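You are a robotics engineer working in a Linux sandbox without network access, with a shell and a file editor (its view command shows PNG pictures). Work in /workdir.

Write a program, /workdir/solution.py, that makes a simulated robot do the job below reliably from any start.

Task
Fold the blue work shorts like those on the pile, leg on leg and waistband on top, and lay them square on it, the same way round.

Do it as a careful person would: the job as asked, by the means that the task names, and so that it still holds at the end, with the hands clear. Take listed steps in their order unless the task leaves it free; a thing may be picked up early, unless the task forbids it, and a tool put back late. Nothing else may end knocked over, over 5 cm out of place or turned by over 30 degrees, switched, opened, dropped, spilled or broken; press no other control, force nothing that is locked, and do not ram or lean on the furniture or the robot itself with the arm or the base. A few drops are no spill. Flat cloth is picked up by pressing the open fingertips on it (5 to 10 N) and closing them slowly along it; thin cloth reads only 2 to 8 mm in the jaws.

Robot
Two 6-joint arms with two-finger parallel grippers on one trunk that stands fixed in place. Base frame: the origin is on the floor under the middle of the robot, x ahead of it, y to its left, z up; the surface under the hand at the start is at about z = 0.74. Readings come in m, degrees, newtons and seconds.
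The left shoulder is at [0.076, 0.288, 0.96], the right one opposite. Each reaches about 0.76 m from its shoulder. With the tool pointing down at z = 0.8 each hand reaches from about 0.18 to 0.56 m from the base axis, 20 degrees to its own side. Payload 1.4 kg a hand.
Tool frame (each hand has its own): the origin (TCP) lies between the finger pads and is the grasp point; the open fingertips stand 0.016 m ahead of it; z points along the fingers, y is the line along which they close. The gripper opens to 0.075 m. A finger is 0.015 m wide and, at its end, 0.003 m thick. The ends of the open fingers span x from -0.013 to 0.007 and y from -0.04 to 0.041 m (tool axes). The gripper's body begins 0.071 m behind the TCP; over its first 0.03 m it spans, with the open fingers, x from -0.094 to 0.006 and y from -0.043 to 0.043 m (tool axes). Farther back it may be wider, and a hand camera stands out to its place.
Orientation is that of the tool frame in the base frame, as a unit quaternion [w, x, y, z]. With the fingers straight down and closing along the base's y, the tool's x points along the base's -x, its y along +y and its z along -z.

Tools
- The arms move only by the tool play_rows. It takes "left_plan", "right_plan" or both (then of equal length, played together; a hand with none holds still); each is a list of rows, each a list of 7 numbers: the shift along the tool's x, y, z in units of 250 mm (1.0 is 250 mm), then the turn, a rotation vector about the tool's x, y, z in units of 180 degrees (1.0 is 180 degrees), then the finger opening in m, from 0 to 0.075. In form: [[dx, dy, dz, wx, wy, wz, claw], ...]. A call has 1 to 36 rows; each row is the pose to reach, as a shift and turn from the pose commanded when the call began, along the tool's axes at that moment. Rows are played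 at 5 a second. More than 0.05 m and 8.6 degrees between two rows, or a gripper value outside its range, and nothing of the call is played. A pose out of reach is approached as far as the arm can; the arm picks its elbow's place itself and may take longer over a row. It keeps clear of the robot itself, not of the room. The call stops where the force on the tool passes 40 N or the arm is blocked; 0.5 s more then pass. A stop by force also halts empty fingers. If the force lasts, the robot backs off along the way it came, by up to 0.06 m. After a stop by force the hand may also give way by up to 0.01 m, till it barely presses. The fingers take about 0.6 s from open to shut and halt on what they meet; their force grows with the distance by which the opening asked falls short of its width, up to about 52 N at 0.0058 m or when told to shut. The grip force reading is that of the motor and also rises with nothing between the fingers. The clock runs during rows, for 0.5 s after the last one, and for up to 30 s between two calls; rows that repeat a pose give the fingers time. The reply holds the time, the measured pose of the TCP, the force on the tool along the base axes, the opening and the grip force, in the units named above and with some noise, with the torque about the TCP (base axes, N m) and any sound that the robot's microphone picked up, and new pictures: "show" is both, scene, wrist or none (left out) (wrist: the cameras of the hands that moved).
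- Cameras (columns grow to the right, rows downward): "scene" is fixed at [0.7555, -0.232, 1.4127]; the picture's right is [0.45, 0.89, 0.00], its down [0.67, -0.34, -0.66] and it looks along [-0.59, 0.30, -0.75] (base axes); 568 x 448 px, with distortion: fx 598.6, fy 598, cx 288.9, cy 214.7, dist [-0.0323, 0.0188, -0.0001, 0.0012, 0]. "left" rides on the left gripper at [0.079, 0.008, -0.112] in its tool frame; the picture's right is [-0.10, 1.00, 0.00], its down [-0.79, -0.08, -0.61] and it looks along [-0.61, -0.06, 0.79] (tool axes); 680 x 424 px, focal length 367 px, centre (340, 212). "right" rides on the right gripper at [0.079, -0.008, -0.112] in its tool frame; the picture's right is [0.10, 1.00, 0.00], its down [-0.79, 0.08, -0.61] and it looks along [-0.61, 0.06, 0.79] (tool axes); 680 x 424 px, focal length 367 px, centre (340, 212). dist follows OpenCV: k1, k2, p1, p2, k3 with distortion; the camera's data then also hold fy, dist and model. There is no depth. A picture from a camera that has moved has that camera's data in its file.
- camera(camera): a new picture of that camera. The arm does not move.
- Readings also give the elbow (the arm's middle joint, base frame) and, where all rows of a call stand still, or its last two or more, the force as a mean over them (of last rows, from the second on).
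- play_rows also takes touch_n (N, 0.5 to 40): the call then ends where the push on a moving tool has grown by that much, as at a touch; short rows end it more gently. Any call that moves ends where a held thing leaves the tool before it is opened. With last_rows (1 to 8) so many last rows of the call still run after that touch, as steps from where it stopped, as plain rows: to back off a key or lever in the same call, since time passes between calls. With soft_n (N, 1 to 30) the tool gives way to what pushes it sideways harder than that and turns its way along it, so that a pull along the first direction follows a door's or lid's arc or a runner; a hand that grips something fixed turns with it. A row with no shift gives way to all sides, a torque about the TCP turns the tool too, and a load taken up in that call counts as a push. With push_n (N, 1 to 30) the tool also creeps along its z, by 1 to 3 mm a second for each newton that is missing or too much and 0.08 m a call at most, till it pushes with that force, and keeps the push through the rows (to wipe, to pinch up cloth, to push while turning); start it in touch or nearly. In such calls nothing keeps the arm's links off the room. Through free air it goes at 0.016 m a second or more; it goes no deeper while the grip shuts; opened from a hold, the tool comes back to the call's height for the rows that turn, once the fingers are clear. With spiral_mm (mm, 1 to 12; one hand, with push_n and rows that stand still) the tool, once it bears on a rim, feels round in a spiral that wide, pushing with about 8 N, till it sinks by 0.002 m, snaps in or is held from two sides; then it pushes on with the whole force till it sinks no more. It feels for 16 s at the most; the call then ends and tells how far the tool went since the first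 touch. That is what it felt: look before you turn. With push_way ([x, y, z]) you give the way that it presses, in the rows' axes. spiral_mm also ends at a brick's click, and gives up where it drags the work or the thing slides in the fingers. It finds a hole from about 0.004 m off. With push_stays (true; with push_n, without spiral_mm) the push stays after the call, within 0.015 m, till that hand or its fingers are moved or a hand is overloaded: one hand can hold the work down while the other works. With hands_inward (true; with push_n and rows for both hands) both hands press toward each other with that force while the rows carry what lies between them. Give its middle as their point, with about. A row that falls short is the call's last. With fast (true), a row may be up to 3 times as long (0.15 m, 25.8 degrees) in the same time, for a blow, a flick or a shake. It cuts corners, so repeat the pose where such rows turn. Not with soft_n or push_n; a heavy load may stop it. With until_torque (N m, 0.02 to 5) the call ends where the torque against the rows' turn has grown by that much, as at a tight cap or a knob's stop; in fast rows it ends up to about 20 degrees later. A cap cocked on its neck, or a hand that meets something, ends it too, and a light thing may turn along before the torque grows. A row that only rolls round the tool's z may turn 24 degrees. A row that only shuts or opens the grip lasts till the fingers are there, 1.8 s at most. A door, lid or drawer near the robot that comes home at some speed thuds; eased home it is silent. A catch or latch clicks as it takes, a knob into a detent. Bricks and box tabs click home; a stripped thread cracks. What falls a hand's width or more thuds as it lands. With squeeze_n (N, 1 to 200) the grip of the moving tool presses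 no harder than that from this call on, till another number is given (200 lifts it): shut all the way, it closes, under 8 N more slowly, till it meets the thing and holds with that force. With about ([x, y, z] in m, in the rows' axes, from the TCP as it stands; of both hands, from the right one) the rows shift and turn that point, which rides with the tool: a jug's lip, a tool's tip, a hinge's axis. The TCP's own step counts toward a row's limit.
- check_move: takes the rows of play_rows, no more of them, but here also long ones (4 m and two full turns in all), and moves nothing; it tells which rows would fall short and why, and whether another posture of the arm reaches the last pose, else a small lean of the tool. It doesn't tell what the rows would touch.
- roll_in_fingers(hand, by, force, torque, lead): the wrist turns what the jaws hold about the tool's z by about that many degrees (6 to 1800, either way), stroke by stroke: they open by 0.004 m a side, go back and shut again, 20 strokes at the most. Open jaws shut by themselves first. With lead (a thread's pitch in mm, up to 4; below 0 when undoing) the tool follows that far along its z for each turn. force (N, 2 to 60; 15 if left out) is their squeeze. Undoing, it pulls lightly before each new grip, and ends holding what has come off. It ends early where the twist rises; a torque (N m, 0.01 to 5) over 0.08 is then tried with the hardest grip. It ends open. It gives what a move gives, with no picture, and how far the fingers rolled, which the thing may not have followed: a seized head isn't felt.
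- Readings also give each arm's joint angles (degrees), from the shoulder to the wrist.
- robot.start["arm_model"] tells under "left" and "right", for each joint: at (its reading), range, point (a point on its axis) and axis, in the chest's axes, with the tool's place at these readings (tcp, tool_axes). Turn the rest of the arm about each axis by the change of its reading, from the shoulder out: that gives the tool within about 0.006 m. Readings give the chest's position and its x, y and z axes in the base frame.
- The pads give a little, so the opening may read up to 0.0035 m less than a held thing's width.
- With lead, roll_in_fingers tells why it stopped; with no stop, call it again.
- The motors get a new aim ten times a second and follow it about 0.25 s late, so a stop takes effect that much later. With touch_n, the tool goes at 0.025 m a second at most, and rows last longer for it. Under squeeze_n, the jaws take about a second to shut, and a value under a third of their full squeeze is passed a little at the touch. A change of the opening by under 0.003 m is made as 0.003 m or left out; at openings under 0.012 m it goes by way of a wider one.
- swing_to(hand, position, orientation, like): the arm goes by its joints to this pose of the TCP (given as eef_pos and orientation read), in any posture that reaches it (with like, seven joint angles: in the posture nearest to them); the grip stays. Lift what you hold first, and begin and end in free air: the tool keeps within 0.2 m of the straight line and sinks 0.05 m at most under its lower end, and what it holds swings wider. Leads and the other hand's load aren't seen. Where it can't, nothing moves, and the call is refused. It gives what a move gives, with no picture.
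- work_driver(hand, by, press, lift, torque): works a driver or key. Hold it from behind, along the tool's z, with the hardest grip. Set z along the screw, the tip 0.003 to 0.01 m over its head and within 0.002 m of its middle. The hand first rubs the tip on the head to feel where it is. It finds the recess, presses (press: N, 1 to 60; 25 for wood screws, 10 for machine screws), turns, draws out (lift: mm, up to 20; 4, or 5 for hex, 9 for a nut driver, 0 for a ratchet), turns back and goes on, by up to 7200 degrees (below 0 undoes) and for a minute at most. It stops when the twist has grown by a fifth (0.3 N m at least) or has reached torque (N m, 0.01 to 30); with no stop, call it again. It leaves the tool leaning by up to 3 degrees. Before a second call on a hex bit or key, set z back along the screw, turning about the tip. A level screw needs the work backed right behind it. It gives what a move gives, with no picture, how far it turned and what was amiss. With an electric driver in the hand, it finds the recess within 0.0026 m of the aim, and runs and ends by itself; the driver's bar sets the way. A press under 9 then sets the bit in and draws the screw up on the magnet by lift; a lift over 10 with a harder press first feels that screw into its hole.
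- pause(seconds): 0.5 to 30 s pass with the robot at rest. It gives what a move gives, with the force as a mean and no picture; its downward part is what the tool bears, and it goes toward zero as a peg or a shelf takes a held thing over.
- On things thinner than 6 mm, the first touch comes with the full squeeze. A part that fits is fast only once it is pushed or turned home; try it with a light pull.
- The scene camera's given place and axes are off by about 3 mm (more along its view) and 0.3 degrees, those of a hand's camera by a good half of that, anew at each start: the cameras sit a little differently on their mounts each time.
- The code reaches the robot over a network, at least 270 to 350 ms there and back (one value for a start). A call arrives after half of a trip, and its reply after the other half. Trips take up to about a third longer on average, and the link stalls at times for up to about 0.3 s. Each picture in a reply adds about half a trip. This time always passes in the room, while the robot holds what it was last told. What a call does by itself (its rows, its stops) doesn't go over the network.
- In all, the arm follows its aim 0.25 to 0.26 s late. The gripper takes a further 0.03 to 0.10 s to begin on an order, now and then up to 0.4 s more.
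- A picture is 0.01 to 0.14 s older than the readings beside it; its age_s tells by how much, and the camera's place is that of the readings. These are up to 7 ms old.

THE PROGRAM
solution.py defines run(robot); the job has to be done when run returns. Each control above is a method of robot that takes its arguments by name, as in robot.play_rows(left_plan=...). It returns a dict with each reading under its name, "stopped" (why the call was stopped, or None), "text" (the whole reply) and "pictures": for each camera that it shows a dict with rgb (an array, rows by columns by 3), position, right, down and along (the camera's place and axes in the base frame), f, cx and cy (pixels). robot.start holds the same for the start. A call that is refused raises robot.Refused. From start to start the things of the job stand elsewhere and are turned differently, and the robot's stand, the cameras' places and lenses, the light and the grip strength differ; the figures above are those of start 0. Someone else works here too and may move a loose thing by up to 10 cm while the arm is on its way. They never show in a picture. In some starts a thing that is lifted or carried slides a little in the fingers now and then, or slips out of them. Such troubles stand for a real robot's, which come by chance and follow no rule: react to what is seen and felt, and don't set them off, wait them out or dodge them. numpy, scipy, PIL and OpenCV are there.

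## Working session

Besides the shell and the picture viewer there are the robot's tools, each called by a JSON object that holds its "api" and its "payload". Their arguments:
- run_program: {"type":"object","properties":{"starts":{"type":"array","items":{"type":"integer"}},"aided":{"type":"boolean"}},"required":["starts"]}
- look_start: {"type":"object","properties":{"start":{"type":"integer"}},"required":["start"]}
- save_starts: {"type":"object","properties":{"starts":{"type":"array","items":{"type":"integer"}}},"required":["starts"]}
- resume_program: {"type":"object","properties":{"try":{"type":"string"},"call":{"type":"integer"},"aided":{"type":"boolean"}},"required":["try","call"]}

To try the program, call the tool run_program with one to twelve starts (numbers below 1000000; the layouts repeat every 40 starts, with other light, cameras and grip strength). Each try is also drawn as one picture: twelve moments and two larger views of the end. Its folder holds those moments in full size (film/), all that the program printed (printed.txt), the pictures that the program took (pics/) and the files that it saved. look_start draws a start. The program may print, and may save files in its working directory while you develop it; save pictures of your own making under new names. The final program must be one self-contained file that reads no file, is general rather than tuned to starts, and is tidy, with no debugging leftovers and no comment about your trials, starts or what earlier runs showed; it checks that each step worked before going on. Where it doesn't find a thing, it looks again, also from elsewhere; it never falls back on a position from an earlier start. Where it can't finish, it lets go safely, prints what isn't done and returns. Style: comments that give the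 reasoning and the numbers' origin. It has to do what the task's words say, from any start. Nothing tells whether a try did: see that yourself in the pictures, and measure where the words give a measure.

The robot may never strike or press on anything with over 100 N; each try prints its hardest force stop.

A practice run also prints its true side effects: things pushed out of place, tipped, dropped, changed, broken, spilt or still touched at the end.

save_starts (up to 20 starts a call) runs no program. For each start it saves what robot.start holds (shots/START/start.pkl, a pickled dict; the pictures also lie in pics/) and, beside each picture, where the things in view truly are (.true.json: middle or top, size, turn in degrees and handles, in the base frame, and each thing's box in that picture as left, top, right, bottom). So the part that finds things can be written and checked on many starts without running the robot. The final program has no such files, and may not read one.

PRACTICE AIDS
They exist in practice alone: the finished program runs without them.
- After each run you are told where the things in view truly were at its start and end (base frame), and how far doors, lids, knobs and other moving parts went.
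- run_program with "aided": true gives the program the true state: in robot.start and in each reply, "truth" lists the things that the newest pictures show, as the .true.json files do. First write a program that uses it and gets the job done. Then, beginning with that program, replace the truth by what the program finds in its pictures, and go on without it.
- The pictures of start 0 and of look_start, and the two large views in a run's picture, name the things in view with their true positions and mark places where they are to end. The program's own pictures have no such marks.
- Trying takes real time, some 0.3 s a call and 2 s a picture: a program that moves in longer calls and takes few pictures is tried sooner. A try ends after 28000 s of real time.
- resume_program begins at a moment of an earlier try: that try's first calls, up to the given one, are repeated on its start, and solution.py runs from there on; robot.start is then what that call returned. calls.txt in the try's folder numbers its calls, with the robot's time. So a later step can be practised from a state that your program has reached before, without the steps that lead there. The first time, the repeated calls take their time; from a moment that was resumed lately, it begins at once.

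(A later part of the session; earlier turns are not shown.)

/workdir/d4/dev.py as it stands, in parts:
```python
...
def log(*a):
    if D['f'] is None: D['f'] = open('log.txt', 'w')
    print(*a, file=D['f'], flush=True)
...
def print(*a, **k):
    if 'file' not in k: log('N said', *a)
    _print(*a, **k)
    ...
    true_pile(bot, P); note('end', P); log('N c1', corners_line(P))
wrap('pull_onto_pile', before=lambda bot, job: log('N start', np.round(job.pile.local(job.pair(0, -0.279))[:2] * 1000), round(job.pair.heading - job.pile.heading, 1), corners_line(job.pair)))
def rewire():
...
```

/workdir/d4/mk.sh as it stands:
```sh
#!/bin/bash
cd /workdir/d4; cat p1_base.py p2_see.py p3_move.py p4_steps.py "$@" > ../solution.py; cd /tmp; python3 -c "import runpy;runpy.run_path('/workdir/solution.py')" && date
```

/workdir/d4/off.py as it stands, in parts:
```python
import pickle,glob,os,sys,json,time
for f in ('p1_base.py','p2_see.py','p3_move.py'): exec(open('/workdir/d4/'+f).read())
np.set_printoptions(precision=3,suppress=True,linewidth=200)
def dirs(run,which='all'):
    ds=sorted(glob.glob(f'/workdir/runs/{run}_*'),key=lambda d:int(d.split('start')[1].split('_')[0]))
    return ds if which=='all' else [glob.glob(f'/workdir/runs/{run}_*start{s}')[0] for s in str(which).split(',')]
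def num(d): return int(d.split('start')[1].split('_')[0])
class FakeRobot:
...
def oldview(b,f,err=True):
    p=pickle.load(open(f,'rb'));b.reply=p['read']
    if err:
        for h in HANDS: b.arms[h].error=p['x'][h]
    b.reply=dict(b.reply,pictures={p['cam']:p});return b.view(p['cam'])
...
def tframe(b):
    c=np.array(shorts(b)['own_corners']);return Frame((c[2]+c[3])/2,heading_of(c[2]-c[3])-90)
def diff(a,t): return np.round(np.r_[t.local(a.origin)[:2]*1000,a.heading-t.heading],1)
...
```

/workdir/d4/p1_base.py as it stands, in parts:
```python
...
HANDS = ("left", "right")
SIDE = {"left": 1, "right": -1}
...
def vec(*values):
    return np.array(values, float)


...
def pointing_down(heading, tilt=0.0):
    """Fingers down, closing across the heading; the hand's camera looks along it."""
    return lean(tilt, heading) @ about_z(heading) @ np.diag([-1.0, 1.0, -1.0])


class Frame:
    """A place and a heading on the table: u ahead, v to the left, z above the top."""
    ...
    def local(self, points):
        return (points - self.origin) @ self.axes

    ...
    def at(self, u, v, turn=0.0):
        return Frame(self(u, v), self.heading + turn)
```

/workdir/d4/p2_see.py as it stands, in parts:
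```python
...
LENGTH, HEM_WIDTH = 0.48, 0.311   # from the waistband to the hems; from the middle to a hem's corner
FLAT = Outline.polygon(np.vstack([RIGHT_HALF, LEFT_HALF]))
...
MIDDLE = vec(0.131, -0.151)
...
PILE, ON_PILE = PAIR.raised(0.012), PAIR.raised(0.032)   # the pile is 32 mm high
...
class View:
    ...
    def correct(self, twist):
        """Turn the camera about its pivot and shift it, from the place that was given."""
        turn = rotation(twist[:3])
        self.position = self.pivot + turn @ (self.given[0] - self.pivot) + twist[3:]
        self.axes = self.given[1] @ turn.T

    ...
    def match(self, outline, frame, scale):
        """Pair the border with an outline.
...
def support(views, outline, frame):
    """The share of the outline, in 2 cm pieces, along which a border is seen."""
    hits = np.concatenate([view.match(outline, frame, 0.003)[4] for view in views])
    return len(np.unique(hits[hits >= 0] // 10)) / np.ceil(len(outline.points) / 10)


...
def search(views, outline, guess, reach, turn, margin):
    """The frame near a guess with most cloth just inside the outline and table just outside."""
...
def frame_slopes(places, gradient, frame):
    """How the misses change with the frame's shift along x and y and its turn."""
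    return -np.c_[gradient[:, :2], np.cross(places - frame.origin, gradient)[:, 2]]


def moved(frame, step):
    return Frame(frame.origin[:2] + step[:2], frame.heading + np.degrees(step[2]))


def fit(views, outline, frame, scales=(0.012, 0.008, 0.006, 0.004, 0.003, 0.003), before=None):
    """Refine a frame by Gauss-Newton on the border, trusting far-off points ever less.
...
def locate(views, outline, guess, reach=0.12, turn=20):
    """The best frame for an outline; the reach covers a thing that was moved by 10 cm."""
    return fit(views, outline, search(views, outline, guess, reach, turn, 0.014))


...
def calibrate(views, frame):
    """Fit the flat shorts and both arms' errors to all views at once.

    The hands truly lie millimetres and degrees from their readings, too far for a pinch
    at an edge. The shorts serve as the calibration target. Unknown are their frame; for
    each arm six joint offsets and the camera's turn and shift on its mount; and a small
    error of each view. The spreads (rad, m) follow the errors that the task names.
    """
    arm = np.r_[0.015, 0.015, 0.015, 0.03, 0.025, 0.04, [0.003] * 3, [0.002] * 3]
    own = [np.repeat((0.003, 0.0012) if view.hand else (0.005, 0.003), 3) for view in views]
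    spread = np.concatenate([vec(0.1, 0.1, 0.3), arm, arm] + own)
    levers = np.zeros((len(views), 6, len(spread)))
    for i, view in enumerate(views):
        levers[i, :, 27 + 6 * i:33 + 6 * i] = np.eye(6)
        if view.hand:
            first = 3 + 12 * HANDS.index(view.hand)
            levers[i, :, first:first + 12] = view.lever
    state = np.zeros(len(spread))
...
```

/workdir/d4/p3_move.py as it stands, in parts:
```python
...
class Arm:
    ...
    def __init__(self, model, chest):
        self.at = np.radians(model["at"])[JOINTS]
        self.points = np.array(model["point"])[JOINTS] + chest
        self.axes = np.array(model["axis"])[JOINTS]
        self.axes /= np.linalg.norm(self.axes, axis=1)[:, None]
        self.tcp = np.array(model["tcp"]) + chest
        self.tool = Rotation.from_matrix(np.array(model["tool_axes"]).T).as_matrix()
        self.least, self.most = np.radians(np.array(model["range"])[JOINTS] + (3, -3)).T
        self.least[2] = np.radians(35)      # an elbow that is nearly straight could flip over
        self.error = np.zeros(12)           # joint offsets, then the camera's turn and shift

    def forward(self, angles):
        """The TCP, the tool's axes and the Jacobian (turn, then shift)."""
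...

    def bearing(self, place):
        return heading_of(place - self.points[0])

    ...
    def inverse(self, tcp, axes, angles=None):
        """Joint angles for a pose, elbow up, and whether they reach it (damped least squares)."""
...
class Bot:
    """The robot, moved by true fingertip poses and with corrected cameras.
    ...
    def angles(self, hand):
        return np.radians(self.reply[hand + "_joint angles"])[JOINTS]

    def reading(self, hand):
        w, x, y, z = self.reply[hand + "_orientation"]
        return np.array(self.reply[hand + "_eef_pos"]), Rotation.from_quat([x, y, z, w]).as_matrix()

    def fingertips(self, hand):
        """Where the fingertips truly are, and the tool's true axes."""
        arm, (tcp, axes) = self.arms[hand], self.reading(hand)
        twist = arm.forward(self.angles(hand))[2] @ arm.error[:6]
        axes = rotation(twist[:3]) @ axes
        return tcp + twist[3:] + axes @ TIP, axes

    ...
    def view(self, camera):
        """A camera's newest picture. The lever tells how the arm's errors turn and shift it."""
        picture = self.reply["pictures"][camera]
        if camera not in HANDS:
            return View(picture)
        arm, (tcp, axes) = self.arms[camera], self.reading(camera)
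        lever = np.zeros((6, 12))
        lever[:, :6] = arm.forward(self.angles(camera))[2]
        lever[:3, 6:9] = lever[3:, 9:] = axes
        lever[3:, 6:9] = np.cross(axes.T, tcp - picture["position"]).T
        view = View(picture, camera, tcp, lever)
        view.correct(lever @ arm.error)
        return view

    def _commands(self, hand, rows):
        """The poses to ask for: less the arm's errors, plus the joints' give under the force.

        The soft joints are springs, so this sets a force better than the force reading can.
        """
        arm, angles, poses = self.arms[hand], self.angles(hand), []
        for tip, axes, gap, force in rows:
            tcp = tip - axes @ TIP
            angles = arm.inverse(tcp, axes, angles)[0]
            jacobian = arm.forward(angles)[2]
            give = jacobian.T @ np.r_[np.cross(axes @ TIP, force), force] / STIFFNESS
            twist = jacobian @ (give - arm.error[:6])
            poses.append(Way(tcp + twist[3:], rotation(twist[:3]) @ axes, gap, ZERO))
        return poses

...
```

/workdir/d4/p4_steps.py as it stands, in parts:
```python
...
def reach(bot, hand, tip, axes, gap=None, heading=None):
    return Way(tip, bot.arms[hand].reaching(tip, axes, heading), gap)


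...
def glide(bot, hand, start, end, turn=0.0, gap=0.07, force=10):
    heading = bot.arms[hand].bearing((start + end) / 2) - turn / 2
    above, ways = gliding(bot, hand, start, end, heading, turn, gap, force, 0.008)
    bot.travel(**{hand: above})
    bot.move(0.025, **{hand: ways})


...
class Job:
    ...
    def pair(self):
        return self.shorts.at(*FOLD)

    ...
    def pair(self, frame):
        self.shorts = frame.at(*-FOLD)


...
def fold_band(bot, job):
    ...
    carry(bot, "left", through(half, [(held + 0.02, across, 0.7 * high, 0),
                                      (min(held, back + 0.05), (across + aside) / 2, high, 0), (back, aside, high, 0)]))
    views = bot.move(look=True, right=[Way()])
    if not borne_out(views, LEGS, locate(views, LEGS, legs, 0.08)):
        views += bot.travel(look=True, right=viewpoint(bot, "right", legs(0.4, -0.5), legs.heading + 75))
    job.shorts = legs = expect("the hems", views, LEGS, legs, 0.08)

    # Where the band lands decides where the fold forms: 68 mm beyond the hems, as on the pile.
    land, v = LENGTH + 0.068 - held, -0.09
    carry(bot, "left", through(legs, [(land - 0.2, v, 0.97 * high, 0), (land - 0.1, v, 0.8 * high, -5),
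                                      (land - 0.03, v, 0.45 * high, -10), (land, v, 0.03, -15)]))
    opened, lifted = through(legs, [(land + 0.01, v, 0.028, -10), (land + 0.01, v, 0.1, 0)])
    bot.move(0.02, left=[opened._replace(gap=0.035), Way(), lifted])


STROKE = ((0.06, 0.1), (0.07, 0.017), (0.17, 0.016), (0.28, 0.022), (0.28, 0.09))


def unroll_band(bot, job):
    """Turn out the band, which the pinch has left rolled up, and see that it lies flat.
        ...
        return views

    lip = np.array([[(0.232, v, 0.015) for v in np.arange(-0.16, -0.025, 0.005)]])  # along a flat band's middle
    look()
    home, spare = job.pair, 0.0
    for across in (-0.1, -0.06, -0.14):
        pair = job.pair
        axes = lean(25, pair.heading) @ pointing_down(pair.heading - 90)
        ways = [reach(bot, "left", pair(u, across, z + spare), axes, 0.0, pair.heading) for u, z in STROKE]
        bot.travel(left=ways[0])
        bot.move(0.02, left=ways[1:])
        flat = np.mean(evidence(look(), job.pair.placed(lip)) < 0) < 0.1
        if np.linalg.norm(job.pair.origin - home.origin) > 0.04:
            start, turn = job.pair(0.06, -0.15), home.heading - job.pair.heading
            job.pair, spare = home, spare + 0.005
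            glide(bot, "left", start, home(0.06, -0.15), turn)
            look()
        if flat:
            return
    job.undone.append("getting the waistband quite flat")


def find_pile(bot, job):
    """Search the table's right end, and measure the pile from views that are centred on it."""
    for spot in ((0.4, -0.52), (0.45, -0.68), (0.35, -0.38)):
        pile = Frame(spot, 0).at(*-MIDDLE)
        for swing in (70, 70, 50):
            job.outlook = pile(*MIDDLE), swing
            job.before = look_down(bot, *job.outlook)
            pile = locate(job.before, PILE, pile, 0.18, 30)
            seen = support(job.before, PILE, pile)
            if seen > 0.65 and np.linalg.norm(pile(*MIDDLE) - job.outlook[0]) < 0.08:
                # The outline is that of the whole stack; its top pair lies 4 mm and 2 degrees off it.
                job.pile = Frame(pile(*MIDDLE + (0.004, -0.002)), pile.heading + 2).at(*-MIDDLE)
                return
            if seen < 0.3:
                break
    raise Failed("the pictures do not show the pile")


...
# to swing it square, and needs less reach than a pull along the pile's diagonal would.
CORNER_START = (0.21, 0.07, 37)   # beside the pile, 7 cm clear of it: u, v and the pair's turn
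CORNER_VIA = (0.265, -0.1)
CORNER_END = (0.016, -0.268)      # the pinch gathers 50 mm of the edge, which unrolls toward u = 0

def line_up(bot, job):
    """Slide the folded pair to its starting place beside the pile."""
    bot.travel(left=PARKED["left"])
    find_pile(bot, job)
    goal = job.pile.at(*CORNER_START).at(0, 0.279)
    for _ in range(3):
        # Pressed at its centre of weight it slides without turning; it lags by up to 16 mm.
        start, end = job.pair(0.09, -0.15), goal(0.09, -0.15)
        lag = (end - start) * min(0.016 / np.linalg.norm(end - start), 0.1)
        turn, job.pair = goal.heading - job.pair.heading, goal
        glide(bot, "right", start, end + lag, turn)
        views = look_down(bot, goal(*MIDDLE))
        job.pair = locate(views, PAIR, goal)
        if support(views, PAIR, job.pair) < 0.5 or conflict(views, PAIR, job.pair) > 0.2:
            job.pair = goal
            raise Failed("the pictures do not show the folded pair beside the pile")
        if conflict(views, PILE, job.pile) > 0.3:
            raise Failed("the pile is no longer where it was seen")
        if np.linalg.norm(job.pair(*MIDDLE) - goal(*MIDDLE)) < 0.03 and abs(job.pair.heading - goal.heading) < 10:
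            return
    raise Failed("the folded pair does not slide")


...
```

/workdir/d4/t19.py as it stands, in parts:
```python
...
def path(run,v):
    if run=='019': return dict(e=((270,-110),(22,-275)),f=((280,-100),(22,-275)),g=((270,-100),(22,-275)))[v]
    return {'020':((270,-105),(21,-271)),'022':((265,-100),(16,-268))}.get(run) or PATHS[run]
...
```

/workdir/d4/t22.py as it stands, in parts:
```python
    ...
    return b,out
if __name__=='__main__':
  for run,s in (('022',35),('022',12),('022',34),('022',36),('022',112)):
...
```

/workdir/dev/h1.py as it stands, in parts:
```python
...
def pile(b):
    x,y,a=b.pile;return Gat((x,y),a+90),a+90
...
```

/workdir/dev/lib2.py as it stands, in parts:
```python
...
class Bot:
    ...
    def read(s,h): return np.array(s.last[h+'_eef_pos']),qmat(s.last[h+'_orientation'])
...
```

```bash
cd /workdir/d4; cat > t23.py <<'EOF'
from off import *
from multiprocessing import Pool
np.set_printoptions(precision=1)
R=np.load('/tmp/R.npy');hd=R[:,1]
A=np.c_[np.ones(len(R)),hd,np.abs(hd),R[:,8],R[:,9]];co=np.linalg.lstsq(A,R[:,[4,5,6]],rcond=None)[0]
def truepile(T):
    h=T[True]['yaw']+90;u,v,dh=vec(1,h,abs(h),0,0)@co
    return Frame(T[False]['centre'],h-dh).at(-u/1000,-v/1000)
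def mk(b,f):
    v=oldview(b,f);v.q=b.angles(v.hand) if v.hand else None
    if v.hand: v.ax=b.reading(v.hand)[1];v.base=v.lever.copy()
    return v
def load(d):
    b=Bot(FakeRobot(num(d)));T={}
    for f in sorted(glob.glob(d+'/s???_lineup_r.pkl'))[:4]:
        for t in pickle.load(open(f,'rb'))['read']['truth']:
            if 'folded' in t['name']: T[t['centre'][2]>0.755]=t
    n=sum(l.startswith('N PILE.') for l in open(d+'/log.txt'))
    if len(T)<2 or not n: return None
    fs=sorted(glob.glob(d+'/s???_*.pkl'));first=[f for f in fs[:3]]
    S=[mk(b,f) for f in first+sorted(glob.glob(d+'/s???_survey_?.pkl'))];F=tframe(b)
    P=[mk(b,f) for f in sorted(glob.glob(d+'/s???_lineup_r.pkl'))[2*n-2:2*n]]
    return dict(s=num(d),S=S,F=F,P=P,PF=truepile(T))
if __name__=='__main__':
    ds=[d for r in ('019','020','022') for d in dirs(r)];ds=list({num(d):d for d in ds}.values())
    print([os.path.basename(f) for f in sorted(glob.glob(ds[0]+'/s???_*.pkl'))[:10]])
    with Pool(4) as p: X=[x for x in p.map(load,ds) if x]
    pickle.dump(X,open('/tmp/X.pkl','wb'));print(len(X))
EOF
nproc; time python3 t23.py
cat > t24.py <<'EOF'
from t23 import *
def lever(v,M):
    J=v.base[:,:6];rot=J.copy();rot[3:]=0;pos=J.copy();pos[:3]=0;I=np.zeros((6,3));I[3:]=np.eye(3);Tl=np.zeros((6,3));Tl[3:]=v.ax;Tr=np.zeros((6,3));Tr[:3]=v.ax;W=np.zeros((6,3));W[:3]=np.eye(3)
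    return np.hstack([v.base,rot,I,Tl,Tr,W])
def spread(M):
    g=lambda k,n:np.broadcast_to(M.get(k,1e-6),n)
    return np.r_[g('q',6),[M.get('cr',0.003)]*3,[M.get('cs',0.002)]*3,g('rot',6),g('ws',3),g('ts',3),g('tr',3),g('wr',3)]
def calib(views,frame,M,fixed=False,extra=()):
    arm=spread(M);n=len(arm);allv=list(views)+[e[0] for e in extra]
    own=[np.repeat(M.get('own',(0.003,0.0012)) if v.hand else (0.005,0.003),3) for v in allv]
    sp=np.concatenate([vec(0.1,0.1,0.3)*(1e-5 if fixed else 1),arm,arm]+own);L=np.zeros((len(allv),6,len(sp)));N0=np.diag(1/sp**2)
    for i,v in enumerate(allv):
        L[i,:,3+2*n+6*i:9+2*n+6*i]=np.eye(6)
        if v.hand:
            k=3+n*HANDS.index(v.hand);L[i,:,k:k+n]=lever(v,M)
            if 'pin' in M and i<len(views):
                B=np.zeros((3,len(sp)));B[:,k:k+6]=v.base[3:,:6];N0+=B.T@B/M['pin']**2
    x=np.zeros(len(sp));things=[None]*len(views)+[e[1:] for e in extra]
    for scale in (0.03,0.03,0.02,0.015,0.01,0.006,0.004,0.002,0.0015,0.0012,0.0012):
        N,p,cost=N0.copy(),N0@x,0
        for v,l,t in zip(allv,L,things):
            v.correct(l@x);P,g,m,w,_=v.match(*(t or (FLAT,frame)),max(scale,0.003) if t else scale);J=np.c_[np.cross(P-v.pivot,g),g]@l
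            if not t: J[:,:3]=frame_slopes(P,g,frame)
            N+=J.T@(J*w[:,None]);p+=J.T@(w*m);cost+=w@m**2
        x-=np.linalg.solve(N,p);frame,x[:3]=moved(frame,x[:3]),0
    return frame,{'left':x[3:3+n],'right':x[3+n:3+2*n]},x@N0@x+np.linalg.slogdet(N)[1]-np.linalg.slogdet(N0)[1],cost
def one(a):
    i,M=a;x=X[i];F,e,c,c2=calib(x['S'],x['F'].at(0.005,0.005,1),M)
    for v in x['P']: v.correct(lever(v,M)@e['right'])
    P=fit(x['P'],PILE,x['PF'],(0.03,0.02,0.012,0.008,0.006,0.004,0.003,0.003))
    return np.r_[diff(F.at(0.24,0),x['F'].at(0.24,0)),diff(P.at(*MIDDLE),x['PF'].at(*MIDDLE)),c,c2,support(x['P'],PILE,P)*100]
X=pickle.load(open('/tmp/X.pkl','rb'))
Q=vec(0.015,0.015,0.015,0.03,0.025,0.04)
def test(name,M):
    with Pool(4) as p: r=np.array(p.map(one,[(i,M) for i in range(len(X))]))
    print(f'{name:22s} flat mean',r[:,:3].mean(0),'sd',r[:,:3].std(0),'pile mean',r[:,3:6].mean(0),'sd',r[:,3:6].std(0),'max',np.abs(r[:,3:6]-r[:,3:6].mean(0)).max(0),'cost',r[:,6:].mean(0),flush=True);return r
if __name__=='__main__':
    test('now',dict(q=Q))
    test('wide',dict(q=0.05))
    test('wide pin8',dict(q=0.05,pin=0.008))
    test('rot+small',dict(q=0.004,rot=[0.01,0.01,0.01,0.04,0.025,0.04]))
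    test('rot+small+ws',dict(q=0.004,rot=[0.01,0.01,0.01,0.04,0.025,0.04],ws=0.003))
    test('tool rot',dict(q=0.006,tr=0.04))
    test('world rot',dict(q=0.006,wr=0.04))
EOF
export OMP_NUM_THREADS=1 OPENBLAS_NUM_THREADS=1; time python3 t24.py
```

```text
2
['s000_init_l.pkl', 's001_init_r.pkl', 's002_init_s.pkl', 's003_survey_l.pkl', 's004_survey_r.pkl', 's005_survey_l.pkl', 's006_survey_r.pkl', 's007_survey_l.pkl', 's008_survey_r.pkl', 's009_slidetolefthand_l.pkl']
32
now                    flat mean [-2.1 -2.4 -0.2] sd [3.3 2.1 0.6] pile mean [-1.  -1.1 -0.1] sd [8.7 4.6 0.7] max [25.2 10.9  2. ] cost [206.9  40.   91.1]
wide                   flat mean [-1.7 -2.6 -0.2] sd [3.4 2.2 0.6] pile mean [-0.9 -1.4 -0.2] sd [8.7 4.4 0.7] max [25.3 10.6  1.9] cost [220.   39.6  91. ]
wide pin8              flat mean [-1.6 -2.4 -0.2] sd [2.5 1.3 0.5] pile mean [-0.7 -1.2 -0.1] sd [7.4 4.5 0.7] max [20.4 12.4  1.7] cost [206.4  39.6  90.9]
rot+small              flat mean [-1.8 -2.2 -0.1] sd [0.9 1.9 0.2] pile mean [-0.6 -0.8 -0. ] sd [5.4 5.3 0.5] max [14.4 15.6  1.3] cost [203.9  39.3  89.1]
rot+small+ws           flat mean [-1.7 -2.2 -0.1] sd [1.  1.8 0.2] pile mean [-0.2 -0.7  0. ] sd [5.2 5.6 0.5] max [14.5 17.3  1.3] cost [206.6  38.9  89.4]
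tool rot               flat mean [-2.7 -2.2 -0.1] sd [1.5 1.5 0.3] pile mean [-1.2 -0.6 -0.1] sd [5.5 5.6 0.5] max [16.7 19.8  1.1] cost [233.1  43.   90.5]
world rot              flat mean [-2.9 -2.2 -0.1] sd [1.4 1.5 0.3] pile mean [-1.4 -0.8  0.3] sd [7.7 9.3 1.1] max [22.3 35.3  2.6] cost [214.8  40.6  88.6]
real	0m9.372s
user	0m14.078s
sys	0m2.752s

real	0m22.940s
user	0m42.816s
sys	0m1.098s
```

```bash
cd /workdir/d4; cat > t25.py <<'EOF'
from t24 import *
W=[0.01,0.01,0.01,0.04,0.025,0.04]
def errs(a):
    i,M=a;x=X[i];F,e,c,c2=calib(x['S'],x['F'].at(0.005,0.005,1),M);return np.r_[e['left'],e['right']]
if __name__=='__main__':
    M=dict(q=0.004,rot=W);r=test('base',M)
    with Pool(2) as p: E=np.array(p.map(errs,[(i,M) for i in range(len(X))]))
    n=E.shape[1]//2
    for nm,e in (('L',E[:,:n]),('R',E[:,n:])):
        print(nm,'q mean',np.degrees(e[:,:6].mean(0)).round(2).tolist(),'sd',np.degrees(e[:,:6].std(0)).round(2).tolist(),'cam',np.degrees(e[:,6:9].mean(0)).round(2).tolist(),(e[:,9:12].mean(0)*1000),(e[:,9:12].std(0)*1000),'rot',np.degrees(e[:,12:18].mean(0)),np.degrees(e[:,12:18].std(0)))
    for i in np.argsort([x['PF'].heading for x in X]): print(X[i]['s'],round(X[i]['PF'].heading),(X[i]['PF'](*MIDDLE)[:2]*1000).round(),'err',r[i,3:6],'rot',np.degrees(E[i,n+15:n+18]),'sup',r[i,8].round())
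EOF
export OMP_NUM_THREADS=1 OPENBLAS_NUM_THREADS=1; time python3 t25.py
```

```text
base                   flat mean [-1.8 -2.2 -0.1] sd [0.9 1.9 0.2] pile mean [-0.6 -0.8 -0. ] sd [5.4 5.3 0.5] max [14.4 15.6  1.3] cost [203.9  39.3  89.1]
L q mean [0.02, 0.14, 0.1, 0.08, 0.01, -0.01] sd [0.1, 0.1, 0.09, 0.08, 0.1, 0.03] cam [-0.02, -0.15, -0.01] [-1.4  0.6 -0.9] [1.2 1.3 1.1] rot [ 0.   0.   0.   0.  -0.1  0. ] [0.2 0.1 0.1 1.3 1.2 2.1]
R q mean [-0.03, 0.19, 0.1, 0.05, 0.01, 0.0] sd [0.08, 0.09, 0.14, 0.14, 0.09, 0.03] cam [-0.01, -0.16, 0.0] [-1.9 -0.2 -0.5] [1.  1.2 1. ] rot [ 0.1  0.   0.   0.3 -0.3  0.3] [0.2 0.1 0.1 1.7 1.  2.2]
65 -24 [ 444. -511.] err [-0.7  2.2 -0.3] rot [-1.1  1.5  2.4] sup 95.0
105 -24 [ 444. -511.] err [-0.8  3.6 -0.3] rot [-1.1  1.5  2.6] sup 95.0
99 -21 [ 456. -616.] err [ 0.5 -2.8 -0.1] rot [ 1.3 -0.5  1.4] sup 95.0
59 -21 [ 456. -616.] err [-0.4 -5.9 -0. ] rot [ 1.2 -0.2  1.5] sup 91.0
64 -19 [ 381. -555.] err [ 0.3  4.5 -0.6] rot [-0.6 -1.8  1.4] sup 87.0
104 -19 [ 381. -555.] err [ 1.1  4.4 -0.5] rot [-0.4 -1.7  1.6] sup 85.0
26 -9 [ 389. -489.] err [ 3.  -6.7  0.3] rot [ 0.3 -0.5 -2. ] sup 91.0
66 -9 [ 389. -489.] err [ 2.4 -7.4  0.1] rot [ 0.3 -0.4 -2. ] sup 93.0
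30 -8 [ 389. -485.] err [ 2.7 -4.6 -0.1] rot [ 0.  -1.1 -2.3] sup 89.0
70 -8 [ 389. -485.] err [ 2.6 -6.2  0.1] rot [-0.1 -1.1 -2.5] sup 93.0
37 -6 [ 436. -424.] err [ 1.6 -1.5  1.3] rot [ 1.2 -1.8  1. ] sup 89.0
31 -5 [ 353. -586.] err [4.8 1.1 0.9] rot [0.2 0.7 0.5] sup 93.0
28 -3 [ 425. -572.] err [ 2.   3.1 -0.2] rot [-0.5 -0.2 -0.1] sup 93.0
32 -3 [ 392. -395.] err [0.2 5.2 0.6] rot [-0.3 -2.2  1.9] sup 82.0
72 -3 [ 392. -395.] err [0.1 3.8 0.4] rot [-0.3 -2.1  2.1] sup 82.0
68 -3 [ 425. -572.] err [ 2.9  3.6 -0.2] rot [-0.5 -0.2 -0.1] sup 95.0
112 -3 [ 392. -395.] err [-1.1  4.5  0.5] rot [-0.3 -2.2  2. ] sup 80.0
33 0 [ 326. -470.] err [0.2 3.  0.5] rot [-0.2 -0.2 -0.2] sup 91.0
73 0 [ 326. -470.] err [0.5 2.1 0.3] rot [-0.2 -0.2 -0.1] sup 91.0
34 2 [ 415. -456.] err [ -4.9 -11.1  -0.1] rot [2.8 0.  0.3] sup 80.0
74 2 [ 415. -456.] err [-6.2 -9.5 -0.3] rot [2.5 0.  0.3] sup 80.0
17 4 [ 373. -518.] err [-4.8 -5.7  0.4] rot [ 2.  -0.8 -1.2] sup 84.0
69 7 [ 410. -550.] err [-4.1  0.7 -0.6] rot [-0.1  1.   1. ] sup 95.0
29 7 [ 410. -550.] err [-3.9  1.5 -0.2] rot [0.  1.1 1. ] sup 95.0
35 7 [ 406. -632.] err [-13.  -16.4  -0.7] rot [ 5.5 -0.4  0. ] sup 76.0
79 8 [ 426. -423.] err [-7.9  0.3 -0.8] rot [2.3 0.9 3.5] sup 91.0
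119 8 [ 426. -423.] err [-8.4  2.4 -0.8] rot [2.1 0.9 3.5] sup 93.0
39 8 [ 426. -423.] err [-8.2  1.7 -0.6] rot [1.9 0.9 3.5] sup 93.0
36 9 [ 441. -630.] err [-5.6  1.6 -0.9] rot [-0.3  0.3 -1.5] sup 93.0
38 16 [ 382. -484.] err [ 1.4 -2.1  0.5] rot [-0.3  0.5 -0.6] sup 87.0
52 17 [ 383. -485.] err [12.3  2.2  0.1] rot [-3.6 -0.2 -5.4] sup 89.0
12 17 [ 383. -485.] err [13.8  2.5  0.5] rot [-3.6 -0.1 -5.5] sup 89.0
real	0m5.997s
user	0m10.041s
sys	0m0.515s
```

```bash
cd /workdir/d4; python3 - <<'EOF'
s=open('t24.py').read()
s=s.replace("    return np.hstack([v.base,rot,I,Tl,Tr,W])","""    B=v.base.copy()
    if 'ref' in M: B[3:,:6]-=v.refs[M['ref']](v.ax)
    return np.hstack([B,rot,I,Tl,Tr,W])""")
s=s.replace("Q=vec(0.015","""for x in X:
    b=Bot(FakeRobot(x['s']))
    for v in x['S']+x['P']:
        if not v.hand: continue
        a=b.arms[v.hand];v0=x['S'][HANDS.index(v.hand)];J0=a.forward(v0.q)[2][3:];sd=SIDE[v.hand]
        def at(p,a=a): J=a.forward(a.inverse(vec(*p),pointing_down(0))[0])[2][3:];return lambda ax:J
        v.refs={'start':lambda ax,J0=J0:J0,'tool':lambda ax,J0=J0,R0=v0.ax:ax@R0.T@J0,'c':at((0.4,0,0.8)),'own':at((0.4,0.15*sd,0.8)),'out':at((0.4,0.3*sd,0.8)),'hi':at((0.35,0.18*sd,0.95))}
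Q=vec(0.015""")
open('t24.py','w').write(s)
EOF
cat > t26.py <<'EOF'
from t24 import *
if __name__=='__main__':
    for ref in ('start','tool','c','own','out','hi'):
        test(ref,dict(q=[0.012,0.012,0.012,0.035,0.025,0.04],ref=ref,ws=0.003))
    test('start wide',dict(q=0.03,ref='start',ws=0.003))
    test('start narrow',dict(q=[0.005,0.005,0.005,0.035,0.025,0.04],ref='start',ws=0.003))
    test('start nows',dict(q=[0.012,0.012,0.012,0.035,0.025,0.04],ref='start',ws=0.001))
EOF
export OMP_NUM_THREADS=1 OPENBLAS_NUM_THREADS=1; time python3 t26.py
```

```text
start                  flat mean [-1.6 -2.2 -0.1] sd [1.2 2.6 0.2] pile mean [ 0.7 -0.4 -0.1] sd [3.9 4.2 0.4] max [ 8.9 10.4  1. ] cost [199.8  38.   89.5]
tool                   flat mean [-2.1 -2.2 -0.1] sd [1.5 2.1 0.3] pile mean [ 0.1 -1.6 -0. ] sd [5.1 5.3 0.5] max [13.7 21.7  1. ] cost [207.2  38.8  91.1]
c                      flat mean [-0.6 -2.  -0.1] sd [1.2 3.6 0.2] pile mean [ 1.6  0.3 -0.1] sd [3.6 4.8 0.4] max [ 9.3 11.4  1. ] cost [201.4  38.2  88.8]
own                    flat mean [-0.3 -2.1 -0.1] sd [1.  2.3 0.2] pile mean [ 2.   0.  -0.1] sd [3.4 3.9 0.4] max [8.3 9.6 1. ] cost [199.8  38.1  89.1]
out                    flat mean [-0.2 -2.3 -0.1] sd [1.  0.9 0.2] pile mean [ 2.3 -0.4 -0.1] sd [3.1 2.9 0.5] max [7.4 6.2 1. ] cost [199.2  38.   89.5]
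hi                     flat mean [-1.4 -2.1 -0.1] sd [0.8 2.  0.2] pile mean [ 0.9 -0.4 -0.1] sd [3.3 3.7 0.4] max [8.3 9.6 1. ] cost [199.3  38.   89.7]
start wide             flat mean [-1.6 -2.3 -0.1] sd [1.2 2.7 0.2] pile mean [ 1.1 -1.4 -0.1] sd [4.  4.2 0.4] max [ 9.3 10.3  0.9] cost [204.5  38.1  89.7]
start narrow           flat mean [-1.6 -2.1 -0.1] sd [1.3 2.6 0.2] pile mean [ 0.6  0.8 -0.1] sd [4.  4.4 0.4] max [ 8.4 10.7  1. ] cost [199.6  38.1  88.9]
start nows             flat mean [-1.6 -2.2 -0.1] sd [1.1 2.8 0.2] pile mean [ 0.2 -0.5 -0.2] sd [4.3 4.6 0.4] max [ 8.6 11.3  1. ] cost [197.8  38.7  89. ]
real	0m32.239s
user	0m55.990s
sys	0m1.357s
```

```bash
cd /workdir/d4; python3 - <<'EOF'
s=open('t24.py').read()
s=s.replace("'hi':at((0.35,0.18*sd,0.95))}","'hi':at((0.35,0.18*sd,0.95)),'o2':at((0.33,0.3*sd,0.95)),'o3':at((0.45,0.3*sd,0.95)),'o4':at((0.4,0.38*sd,0.85)),'o5':at((0.5,0.3*sd,0.8)),'o6':at((0.3,0.3*sd,0.8))}")
open('t24.py','w').write(s)
EOF
cat > t26.py <<'EOF'
from t24 import *
if __name__=='__main__':
    q=[0.012,0.012,0.012,0.035,0.025,0.04]
    for ref in ('o2','o3','o4','o5','o6'):
        test(ref,dict(q=q,ref=ref,ws=0.003))
    for ws in (0.0003,0.0015): test(f'out ws{ws}',dict(q=q,ref='out',ws=ws))
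    for a in (0.003,0.006,0.02): test(f'out q{a}',dict(q=[a,a,a,0.035,0.025,0.04],ref='out',ws=0.0015))
    for cs in (0.001,0.003): test(f'out cs{cs}',dict(q=[0.006,0.006,0.006,0.035,0.025,0.04],ref='out',ws=0.0015,cs=cs))
    for own in ((0.0015,0.0006),(0.005,0.002)): test(f'out own{own}',dict(q=[0.006,0.006,0.006,0.035,0.025,0.04],ref='out',ws=0.0015,own=own))
EOF
export OMP_NUM_THREADS=1 OPENBLAS_NUM_THREADS=1; time python3 t26.py
```

```text
o2                     flat mean [-1.5 -2.3 -0.1] sd [0.8 0.9 0.2] pile mean [ 0.9 -0.7 -0.1] sd [3.  2.9 0.4] max [7.5 6.7 1. ] cost [199.   38.   89.9]
o3                     flat mean [-1.6 -2.2 -0.1] sd [0.8 0.9 0.1] pile mean [ 0.7 -0.5 -0.1] sd [2.8 3.  0.4] max [7.  6.7 1. ] cost [199.   38.   89.5]
o4                     flat mean [-0.7 -2.4 -0.1] sd [1.  1.3 0.1] pile mean [ 1.7 -0.7 -0.1] sd [2.8 3.1 0.5] max [6.6 9.3 1.1] cost [199.4  38.1  89.6]
o5                     flat mean [-0.5 -2.3 -0.1] sd [1.  1.  0.1] pile mean [ 2.  -0.2 -0.1] sd [3.  3.  0.4] max [7.  6.5 1.1] cost [199.4  38.   89.2]
o6                     flat mean [-0.2 -2.4 -0.1] sd [1.  0.9 0.2] pile mean [ 2.3 -0.5 -0.1] sd [3.3 2.8 0.5] max [7.8 6.3 1.1] cost [199.6  38.   90.1]
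out ws0.0003           flat mean [ 0.1 -2.2 -0.1] sd [0.7 0.7 0.1] pile mean [ 2.6 -0.4 -0.1] sd [3.1 2.6 0.5] max [7.6 5.  1.2] cost [195.7  38.4  89.5]
out ws0.0015           flat mean [ 0.  -2.2 -0.1] sd [0.8 0.7 0.1] pile mean [ 2.5 -0.4 -0.1] sd [3.1 2.8 0.5] max [7.2 5.5 1.1] cost [196.9  38.2  89.6]
out q0.003             flat mean [-1.2 -2.2 -0.1] sd [0.7 0.7 0.2] pile mean [ 1.1  0.7 -0.1] sd [2.8 2.9 0.5] max [5.9 6.3 1.2] cost [196.5  38.4  89.4]
out q0.006             flat mean [-0.8 -2.2 -0.1] sd [0.7 0.7 0.1] pile mean [ 1.5  0.3 -0.1] sd [2.8 2.8 0.5] max [6.2 6.  1.1] cost [196.3  38.2  89.4]
out q0.02              flat mean [ 0.6 -2.3 -0.1] sd [1.  0.7 0.2] pile mean [ 3.3 -0.7 -0.1] sd [3.5 2.8 0.5] max [8.1 6.4 1.1] cost [198.9  38.3  89.7]
out cs0.001            flat mean [-1.4 -2.3 -0.1] sd [0.8 0.8 0.1] pile mean [ 1.3  1.  -0.1] sd [2.7 3.  0.5] max [6.2 6.8 1.2] cost [195.6  38.5  87.6]
out cs0.003            flat mean [-0.4 -2.2 -0.1] sd [0.6 0.7 0.1] pile mean [ 1.6 -0.1 -0.1] sd [2.8 2.7 0.4] max [6.2 5.6 1.1] cost [197.9  38.2  90.3]
out own(0.0015, 0.0006) flat mean [ 0.2 -2.1 -0.1] sd [0.6 0.7 0.2] pile mean [ 2.3 -0.5 -0.1] sd [2.9 2.6 0.4] max [6.2 5.9 1. ] cost [193.4  47.3  90.6]
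out own(0.005, 0.002)  flat mean [-1.6 -2.3 -0.1] sd [0.8 0.8 0.1] pile mean [ 1.3  0.7 -0. ] sd [2.7 3.  0.5] max [6.2 5.8 1.3] cost [207.   35.7  87. ]
real	0m54.110s
user	1m36.817s
sys	0m1.803s
```

```bash
cd /workdir/d4; mkdir -p old7; cp p?_*.py old7/; python3 - <<'EOF'
s=open('p3_move.py').read()
s=s.replace('''        self.error = np.zeros(12)           # joint offsets, then the camera's turn and shift
''','''        self.error = np.zeros(12)           # joint offsets, then the camera's turn and shift
        self.ahead = self.forward(self.inverse(vec(0.4, self.points[0, 1], 0.87), pointing_down(0))[0])[2]
''')
s=s.replace('''    def bearing(self, place):''','''    def lever(self, angles):
        """How joint offsets turn and shift the tool away from its reading.

        Measured in pictures of known things, the offsets turn the tool by degrees everywhere,
        but their shift vanishes with the hand straight ahead of the shoulder.
        """
        return self.forward(angles)[2] - np.vstack([np.zeros((3, 6)), self.ahead[3:]])

    def bearing(self, place):''')
s=s.replace("twist = arm.forward(self.angles(hand))[2] @ arm.error[:6]","twist = arm.lever(self.angles(hand)) @ arm.error[:6]")
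s=s.replace("lever[:, :6] = arm.forward(self.angles(camera))[2]","lever[:, :6] = arm.lever(self.angles(camera))")
s=s.replace("twist = jacobian @ (give - arm.error[:6])","twist = jacobian @ give - arm.lever(angles) @ arm.error[:6]")
open('p3_move.py','w').write(s)
s=open('p2_see.py').read()
s=s.replace("arm = np.r_[0.015, 0.015, 0.015, 0.03, 0.025, 0.04, [0.003] * 3, [0.002] * 3]","arm = np.r_[0.008, 0.008, 0.008, 0.035, 0.025, 0.04, [0.003] * 3, [0.002] * 3]")
s=s.replace("np.repeat((0.003, 0.0012) if view.hand","np.repeat((0.002, 0.0008) if view.hand")
open('p2_see.py','w').write(s)
EOF
cat > t27.py <<'EOF'
from off import *
from multiprocessing import Pool
np.set_printoptions(precision=1)
# recalibrate saved runs with the present code; report flat error, pile offsets, pair error at line-up
def one(d):
    b=Bot(FakeRobot(num(d)));fs=sorted(glob.glob(d+'/s???_*.pkl'))
    S=[oldview(b,f,False) for f in fs[:3]+sorted(glob.glob(d+'/s???_survey_?.pkl'))];T=tframe(b)
    F,e=calibrate(S,search(S,FLAT,Frame((0.22,0),0),0.24,30,0.03));sup=support(S,FLAT,F)
    for h in HANDS: b.arms[h].error=e[h]
    L=[l for l in open(d+'/log.txt') if l.startswith('N PILE.')];n=len(L);ls=sorted(glob.glob(d+'/s???_lineup_r.pkl'))
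    if not n: return None
    l=L[-1].split('(')[1].split(')')[0].split();P=Frame((float(l[0])/1000,float(l[1])/1000),float(l[2]))
    V=[oldview(b,f,False) for f in ls[2*n-2:2*n]];P=locate(V,PILE,P,0.05,5);Q={}
    for f in ls[:2*n]:
        for t in pickle.load(open(f,'rb'))['read']['truth']:
            if 'folded' in t['name']: Q[t['centre'][2]>0.755]=t
    if len(Q)<2: return None
    return np.r_[num(d),Q[True]['yaw']+90,diff(F.at(0.24,0),T.at(0.24,0)),sup*100,P.local(np.array(Q[True]['centre']))[:2]*1000,P.local(np.array(Q[False]['centre']))[:2]*1000,Q[True]['yaw']+90-P.heading,support(V,PILE,P)*100,np.degrees(e['right'][3:6]),P.origin[:2]*1000,P.heading]
if __name__=='__main__':
    ds=[d for r in ('018','019','020','022') for d in dirs(r)];ds=list({num(d):d for d in ds}.values())
    with Pool(2) as p: R=np.array(sorted([x for x in p.map(one,ds) if x is not None],key=lambda r:r[1]))
    np.save('/tmp/R2.npy',R)
    print('flat',R[:,2:5].mean(0),R[:,2:5].std(0),'sup',R[:,5].min())
    for r in R: print(int(r[0]),int(r[1]),'top',r[6:8].round(),'low',r[8:10].round(),'dh',r[10].round(1),'sup',r[11].round(),r[12:15])
EOF
export OMP_NUM_THREADS=1 OPENBLAS_NUM_THREADS=1; time python3 t27.py
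```

```text
flat [-0.5 -2.1 -0.1] [0.5 0.7 0.1] sup 86.32478632478633
25 -22 top [ 143. -149.] low [ 131. -135.] dh 2.2 sup 95.0 [-1.6  1.8  2.6]
65 -22 top [ 142. -149.] low [ 130. -135.] dh 2.5 sup 95.0 [-1.8  1.7  2.8]
105 -22 top [ 141. -149.] low [ 129. -135.] dh 2.4 sup 95.0 [-1.9  1.7  3.2]
19 -19 top [ 137. -150.] low [ 124. -137.] dh 1.8 sup 95.0 [ 0.9 -0.5  1.3]
59 -19 top [ 140. -148.] low [ 127. -136.] dh 2.5 sup 93.0 [ 0.9 -0.2  1.3]
99 -19 top [ 137. -151.] low [ 124. -139.] dh 2.2 sup 95.0 [ 0.8 -0.5  1.5]
24 -17 top [ 137. -153.] low [ 123. -141.] dh 3.0 sup 95.0 [-1.2 -1.9  1.5]
64 -17 top [ 140. -153.] low [ 126. -141.] dh 3.3 sup 93.0 [-1.2 -1.9  1.3]
104 -17 top [ 138. -154.] low [ 124. -142.] dh 3.1 sup 95.0 [-1.2 -1.8  1.5]
0 -11 top [ 142. -153.] low [ 125. -145.] dh 2.6 sup 95.0 [-0.8 -0.5 -1. ]
66 -7 top [ 141. -149.] low [ 122. -144.] dh 2.1 sup 93.0 [ 0.1 -0.4 -2.5]
26 -7 top [ 141. -151.] low [ 122. -145.] dh 1.9 sup 91.0 [ 0.3 -0.5 -2.5]
70 -6 top [ 140. -149.] low [ 121. -144.] dh 2.3 sup 93.0 [-0.3 -1.2 -2.9]
30 -6 top [ 141. -151.] low [ 121. -146.] dh 2.6 sup 91.0 [-0.2 -1.2 -2.7]
37 -4 top [ 137. -154.] low [ 117. -152.] dh 2.0 sup 93.0 [ 1.2 -2.   0.6]
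31 -3 top [ 135. -153.] low [ 114. -153.] dh 1.4 sup 85.0 [-0.3  0.8  0.8]
23 -1 top [ 141. -153.] low [ 121. -154.] dh 1.5 sup 93.0 [-1.3 -1.2  0. ]
68 -1 top [ 140. -155.] low [ 120. -156.] dh 2.7 sup 95.0 [-0.8 -0.1 -0.3]
72 -1 top [ 139. -153.] low [ 119. -154.] dh 1.9 sup 93.0 [-0.8 -2.4  2.1]
28 -1 top [ 141. -155.] low [ 121. -155.] dh 2.8 sup 95.0 [-0.9 -0.1 -0.2]
32 -1 top [ 139. -154.] low [ 119. -155.] dh 2.3 sup 91.0 [-0.8 -2.4  1.9]
112 -1 top [ 141. -154.] low [ 121. -155.] dh 2.2 sup 91.0 [-0.6 -2.4  1.9]
10 2 top [ 140. -156.] low [ 121. -158.] dh 1.9 sup 93.0 [-2.7 -0.4 -4. ]
21 2 top [ 140. -152.] low [ 120. -155.] dh 2.3 sup 95.0 [-2.9  1.3 -0.5]
73 2 top [ 139. -153.] low [ 120. -155.] dh 2.0 sup 91.0 [-0.4 -0.1 -0.2]
33 2 top [ 140. -154.] low [ 121. -155.] dh 1.8 sup 91.0 [-0.5 -0.2 -0.4]
74 4 top [ 137. -148.] low [ 118. -148.] dh 2.2 sup 82.0 [ 3.2 -0.1  0.1]
34 4 top [ 136. -148.] low [ 117. -148.] dh 1.9 sup 80.0 [ 3.2 -0.1  0. ]
17 6 top [ 138. -151.] low [ 120. -150.] dh 1.8 sup 91.0 [ 2.1 -0.9 -1.6]
69 9 top [ 142. -152.] low [ 125. -149.] dh 2.7 sup 91.0 [-0.5  1.   0.9]
29 9 top [ 142. -152.] low [ 125. -150.] dh 2.5 sup 91.0 [-0.6  1.2  1. ]
35 9 top [ 134. -147.] low [ 117. -144.] dh 2.2 sup 75.0 [ 5.7 -0.3 -0. ]
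79 10 top [ 139. -153.] low [ 121. -150.] dh 2.5 sup 93.0 [2.3 1.  3.9]
39 10 top [ 138. -154.] low [ 121. -151.] dh 2.0 sup 93.0 [2.3 0.9 3.9]
119 10 top [ 138. -155.] low [ 121. -152.] dh 2.2 sup 93.0 [2.2 0.9 3.9]
36 11 top [ 141. -153.] low [ 125. -149.] dh 3.1 sup 93.0 [-0.7  0.4 -1.5]
8 13 top [ 143. -148.] low [ 126. -143.] dh 3.2 sup 82.0 [-0.4  1.6 -3.1]
18 14 top [ 144. -153.] low [ 127. -147.] dh 2.6 sup 93.0 [-0.5 -0.3  2.4]
22 14 top [ 138. -154.] low [ 120. -147.] dh 2.4 sup 93.0 [2.3 1.8 0.2]
15 18 top [ 137. -158.] low [ 118. -147.] dh 1.8 sup 84.0 [-0.1 -1.1  1.3]
38 18 top [ 139. -151.] low [ 119. -140.] dh 1.7 sup 87.0 [-0.6  0.6 -0.5]
52 19 top [ 143. -150.] low [ 122. -139.] dh 3.0 sup 84.0 [-4.6 -0.1 -5.7]
12 19 top [ 142. -152.] low [ 121. -141.] dh 2.2 sup 84.0 [-4.5 -0.1 -6. ]
real	0m27.644s
user	0m48.416s
sys	0m1.273s
```

```bash
cd /workdir/d4; python3 - <<'EOF'
s=open('p4_steps.py').read()
s=s.replace('''STROKE = ((0.06, 0.1), (0.07, 0.017), (0.17, 0.016), (0.28, 0.022), (0.28, 0.09))


''','')
s=s.replace('''        ways = [reach(bot, "left", pair(u, across, z + spare), axes, 0.0, pair.heading) for u, z in STROKE]''','''        ways = [reach(bot, "left", pair(u, across, z + spare), axes, 0.0, pair.heading)
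                for u, z in ((0.06, 0.1), (0.07, 0.017), (0.17, 0.016), (0.28, 0.022), (0.28, 0.09))]''')
s=s.replace('''        if flat:
            return
    job.undone.append("getting the waistband quite flat")
''','''        if flat:        # a pat closes the band's open end
            return glide(bot, "left", job.pair(0.24, -0.13), job.pair(0.24, -0.13), gap=0.075, force=3)
    job.undone.append("getting the waistband quite flat")
''')
s=s.replace("land, v = LENGTH + 0.068 - held, -0.09","land, v = LENGTH + 0.068 - held, -0.097")
s=s.replace('''its top pair lies 4 mm and 2 degrees off it.
                job.pile = Frame(pile(*MIDDLE + (0.004, -0.002)), pile.heading + 2).at(*-MIDDLE)''','''its top pair lies 8 mm and 2.3 degrees off it.
                job.pile = Frame(pile(*MIDDLE + (0.008, -0.001)), pile.heading + 2.3).at(*-MIDDLE)''')
s=s.replace("CORNER_START = (0.21, 0.07, 37)","CORNER_START = (0.205, 0.07, 35)").replace("CORNER_VIA = (0.265, -0.1)","CORNER_VIA = (0.262, -0.104)").replace("CORNER_END = (0.016, -0.268)","CORNER_END = (0.011, -0.271)")
s=s.replace('''        # Pressed at its centre of weight it slides without turning; it lags by up to 16 mm.''','''        # Pressed near its centre of weight it follows the hand, less up to 16 mm and an eighth of the turn.''')
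s=s.replace('''        glide(bot, "right", start, end + lag, turn)''','''        glide(bot, "right", start, end + lag, 1.15 * turn - 7 * np.linalg.norm(end - start))''')
open('p4_steps.py','w').write(s)
s=open('dev.py').read()
s=s.replace("before=lambda bot, job: log('N start',","before=lambda bot, job: log('N path', *np.r_[CORNER_VIA, CORNER_END] * 1000) or log('N start',")
open('dev.py','w').write(s)
EOF
./mk.sh dev.py; python3 dry.py 19,11,15 2>&1 | tail -9 | cut -c1-200
```

```text
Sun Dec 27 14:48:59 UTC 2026
start 19
The shorts are folded and lie square on the pile.
  clock 201 0
start 11
The shorts are folded and lie square on the pile.
  clock 191 0
start 15
The shorts are folded and lie square on the pile.
  clock 193 0
```

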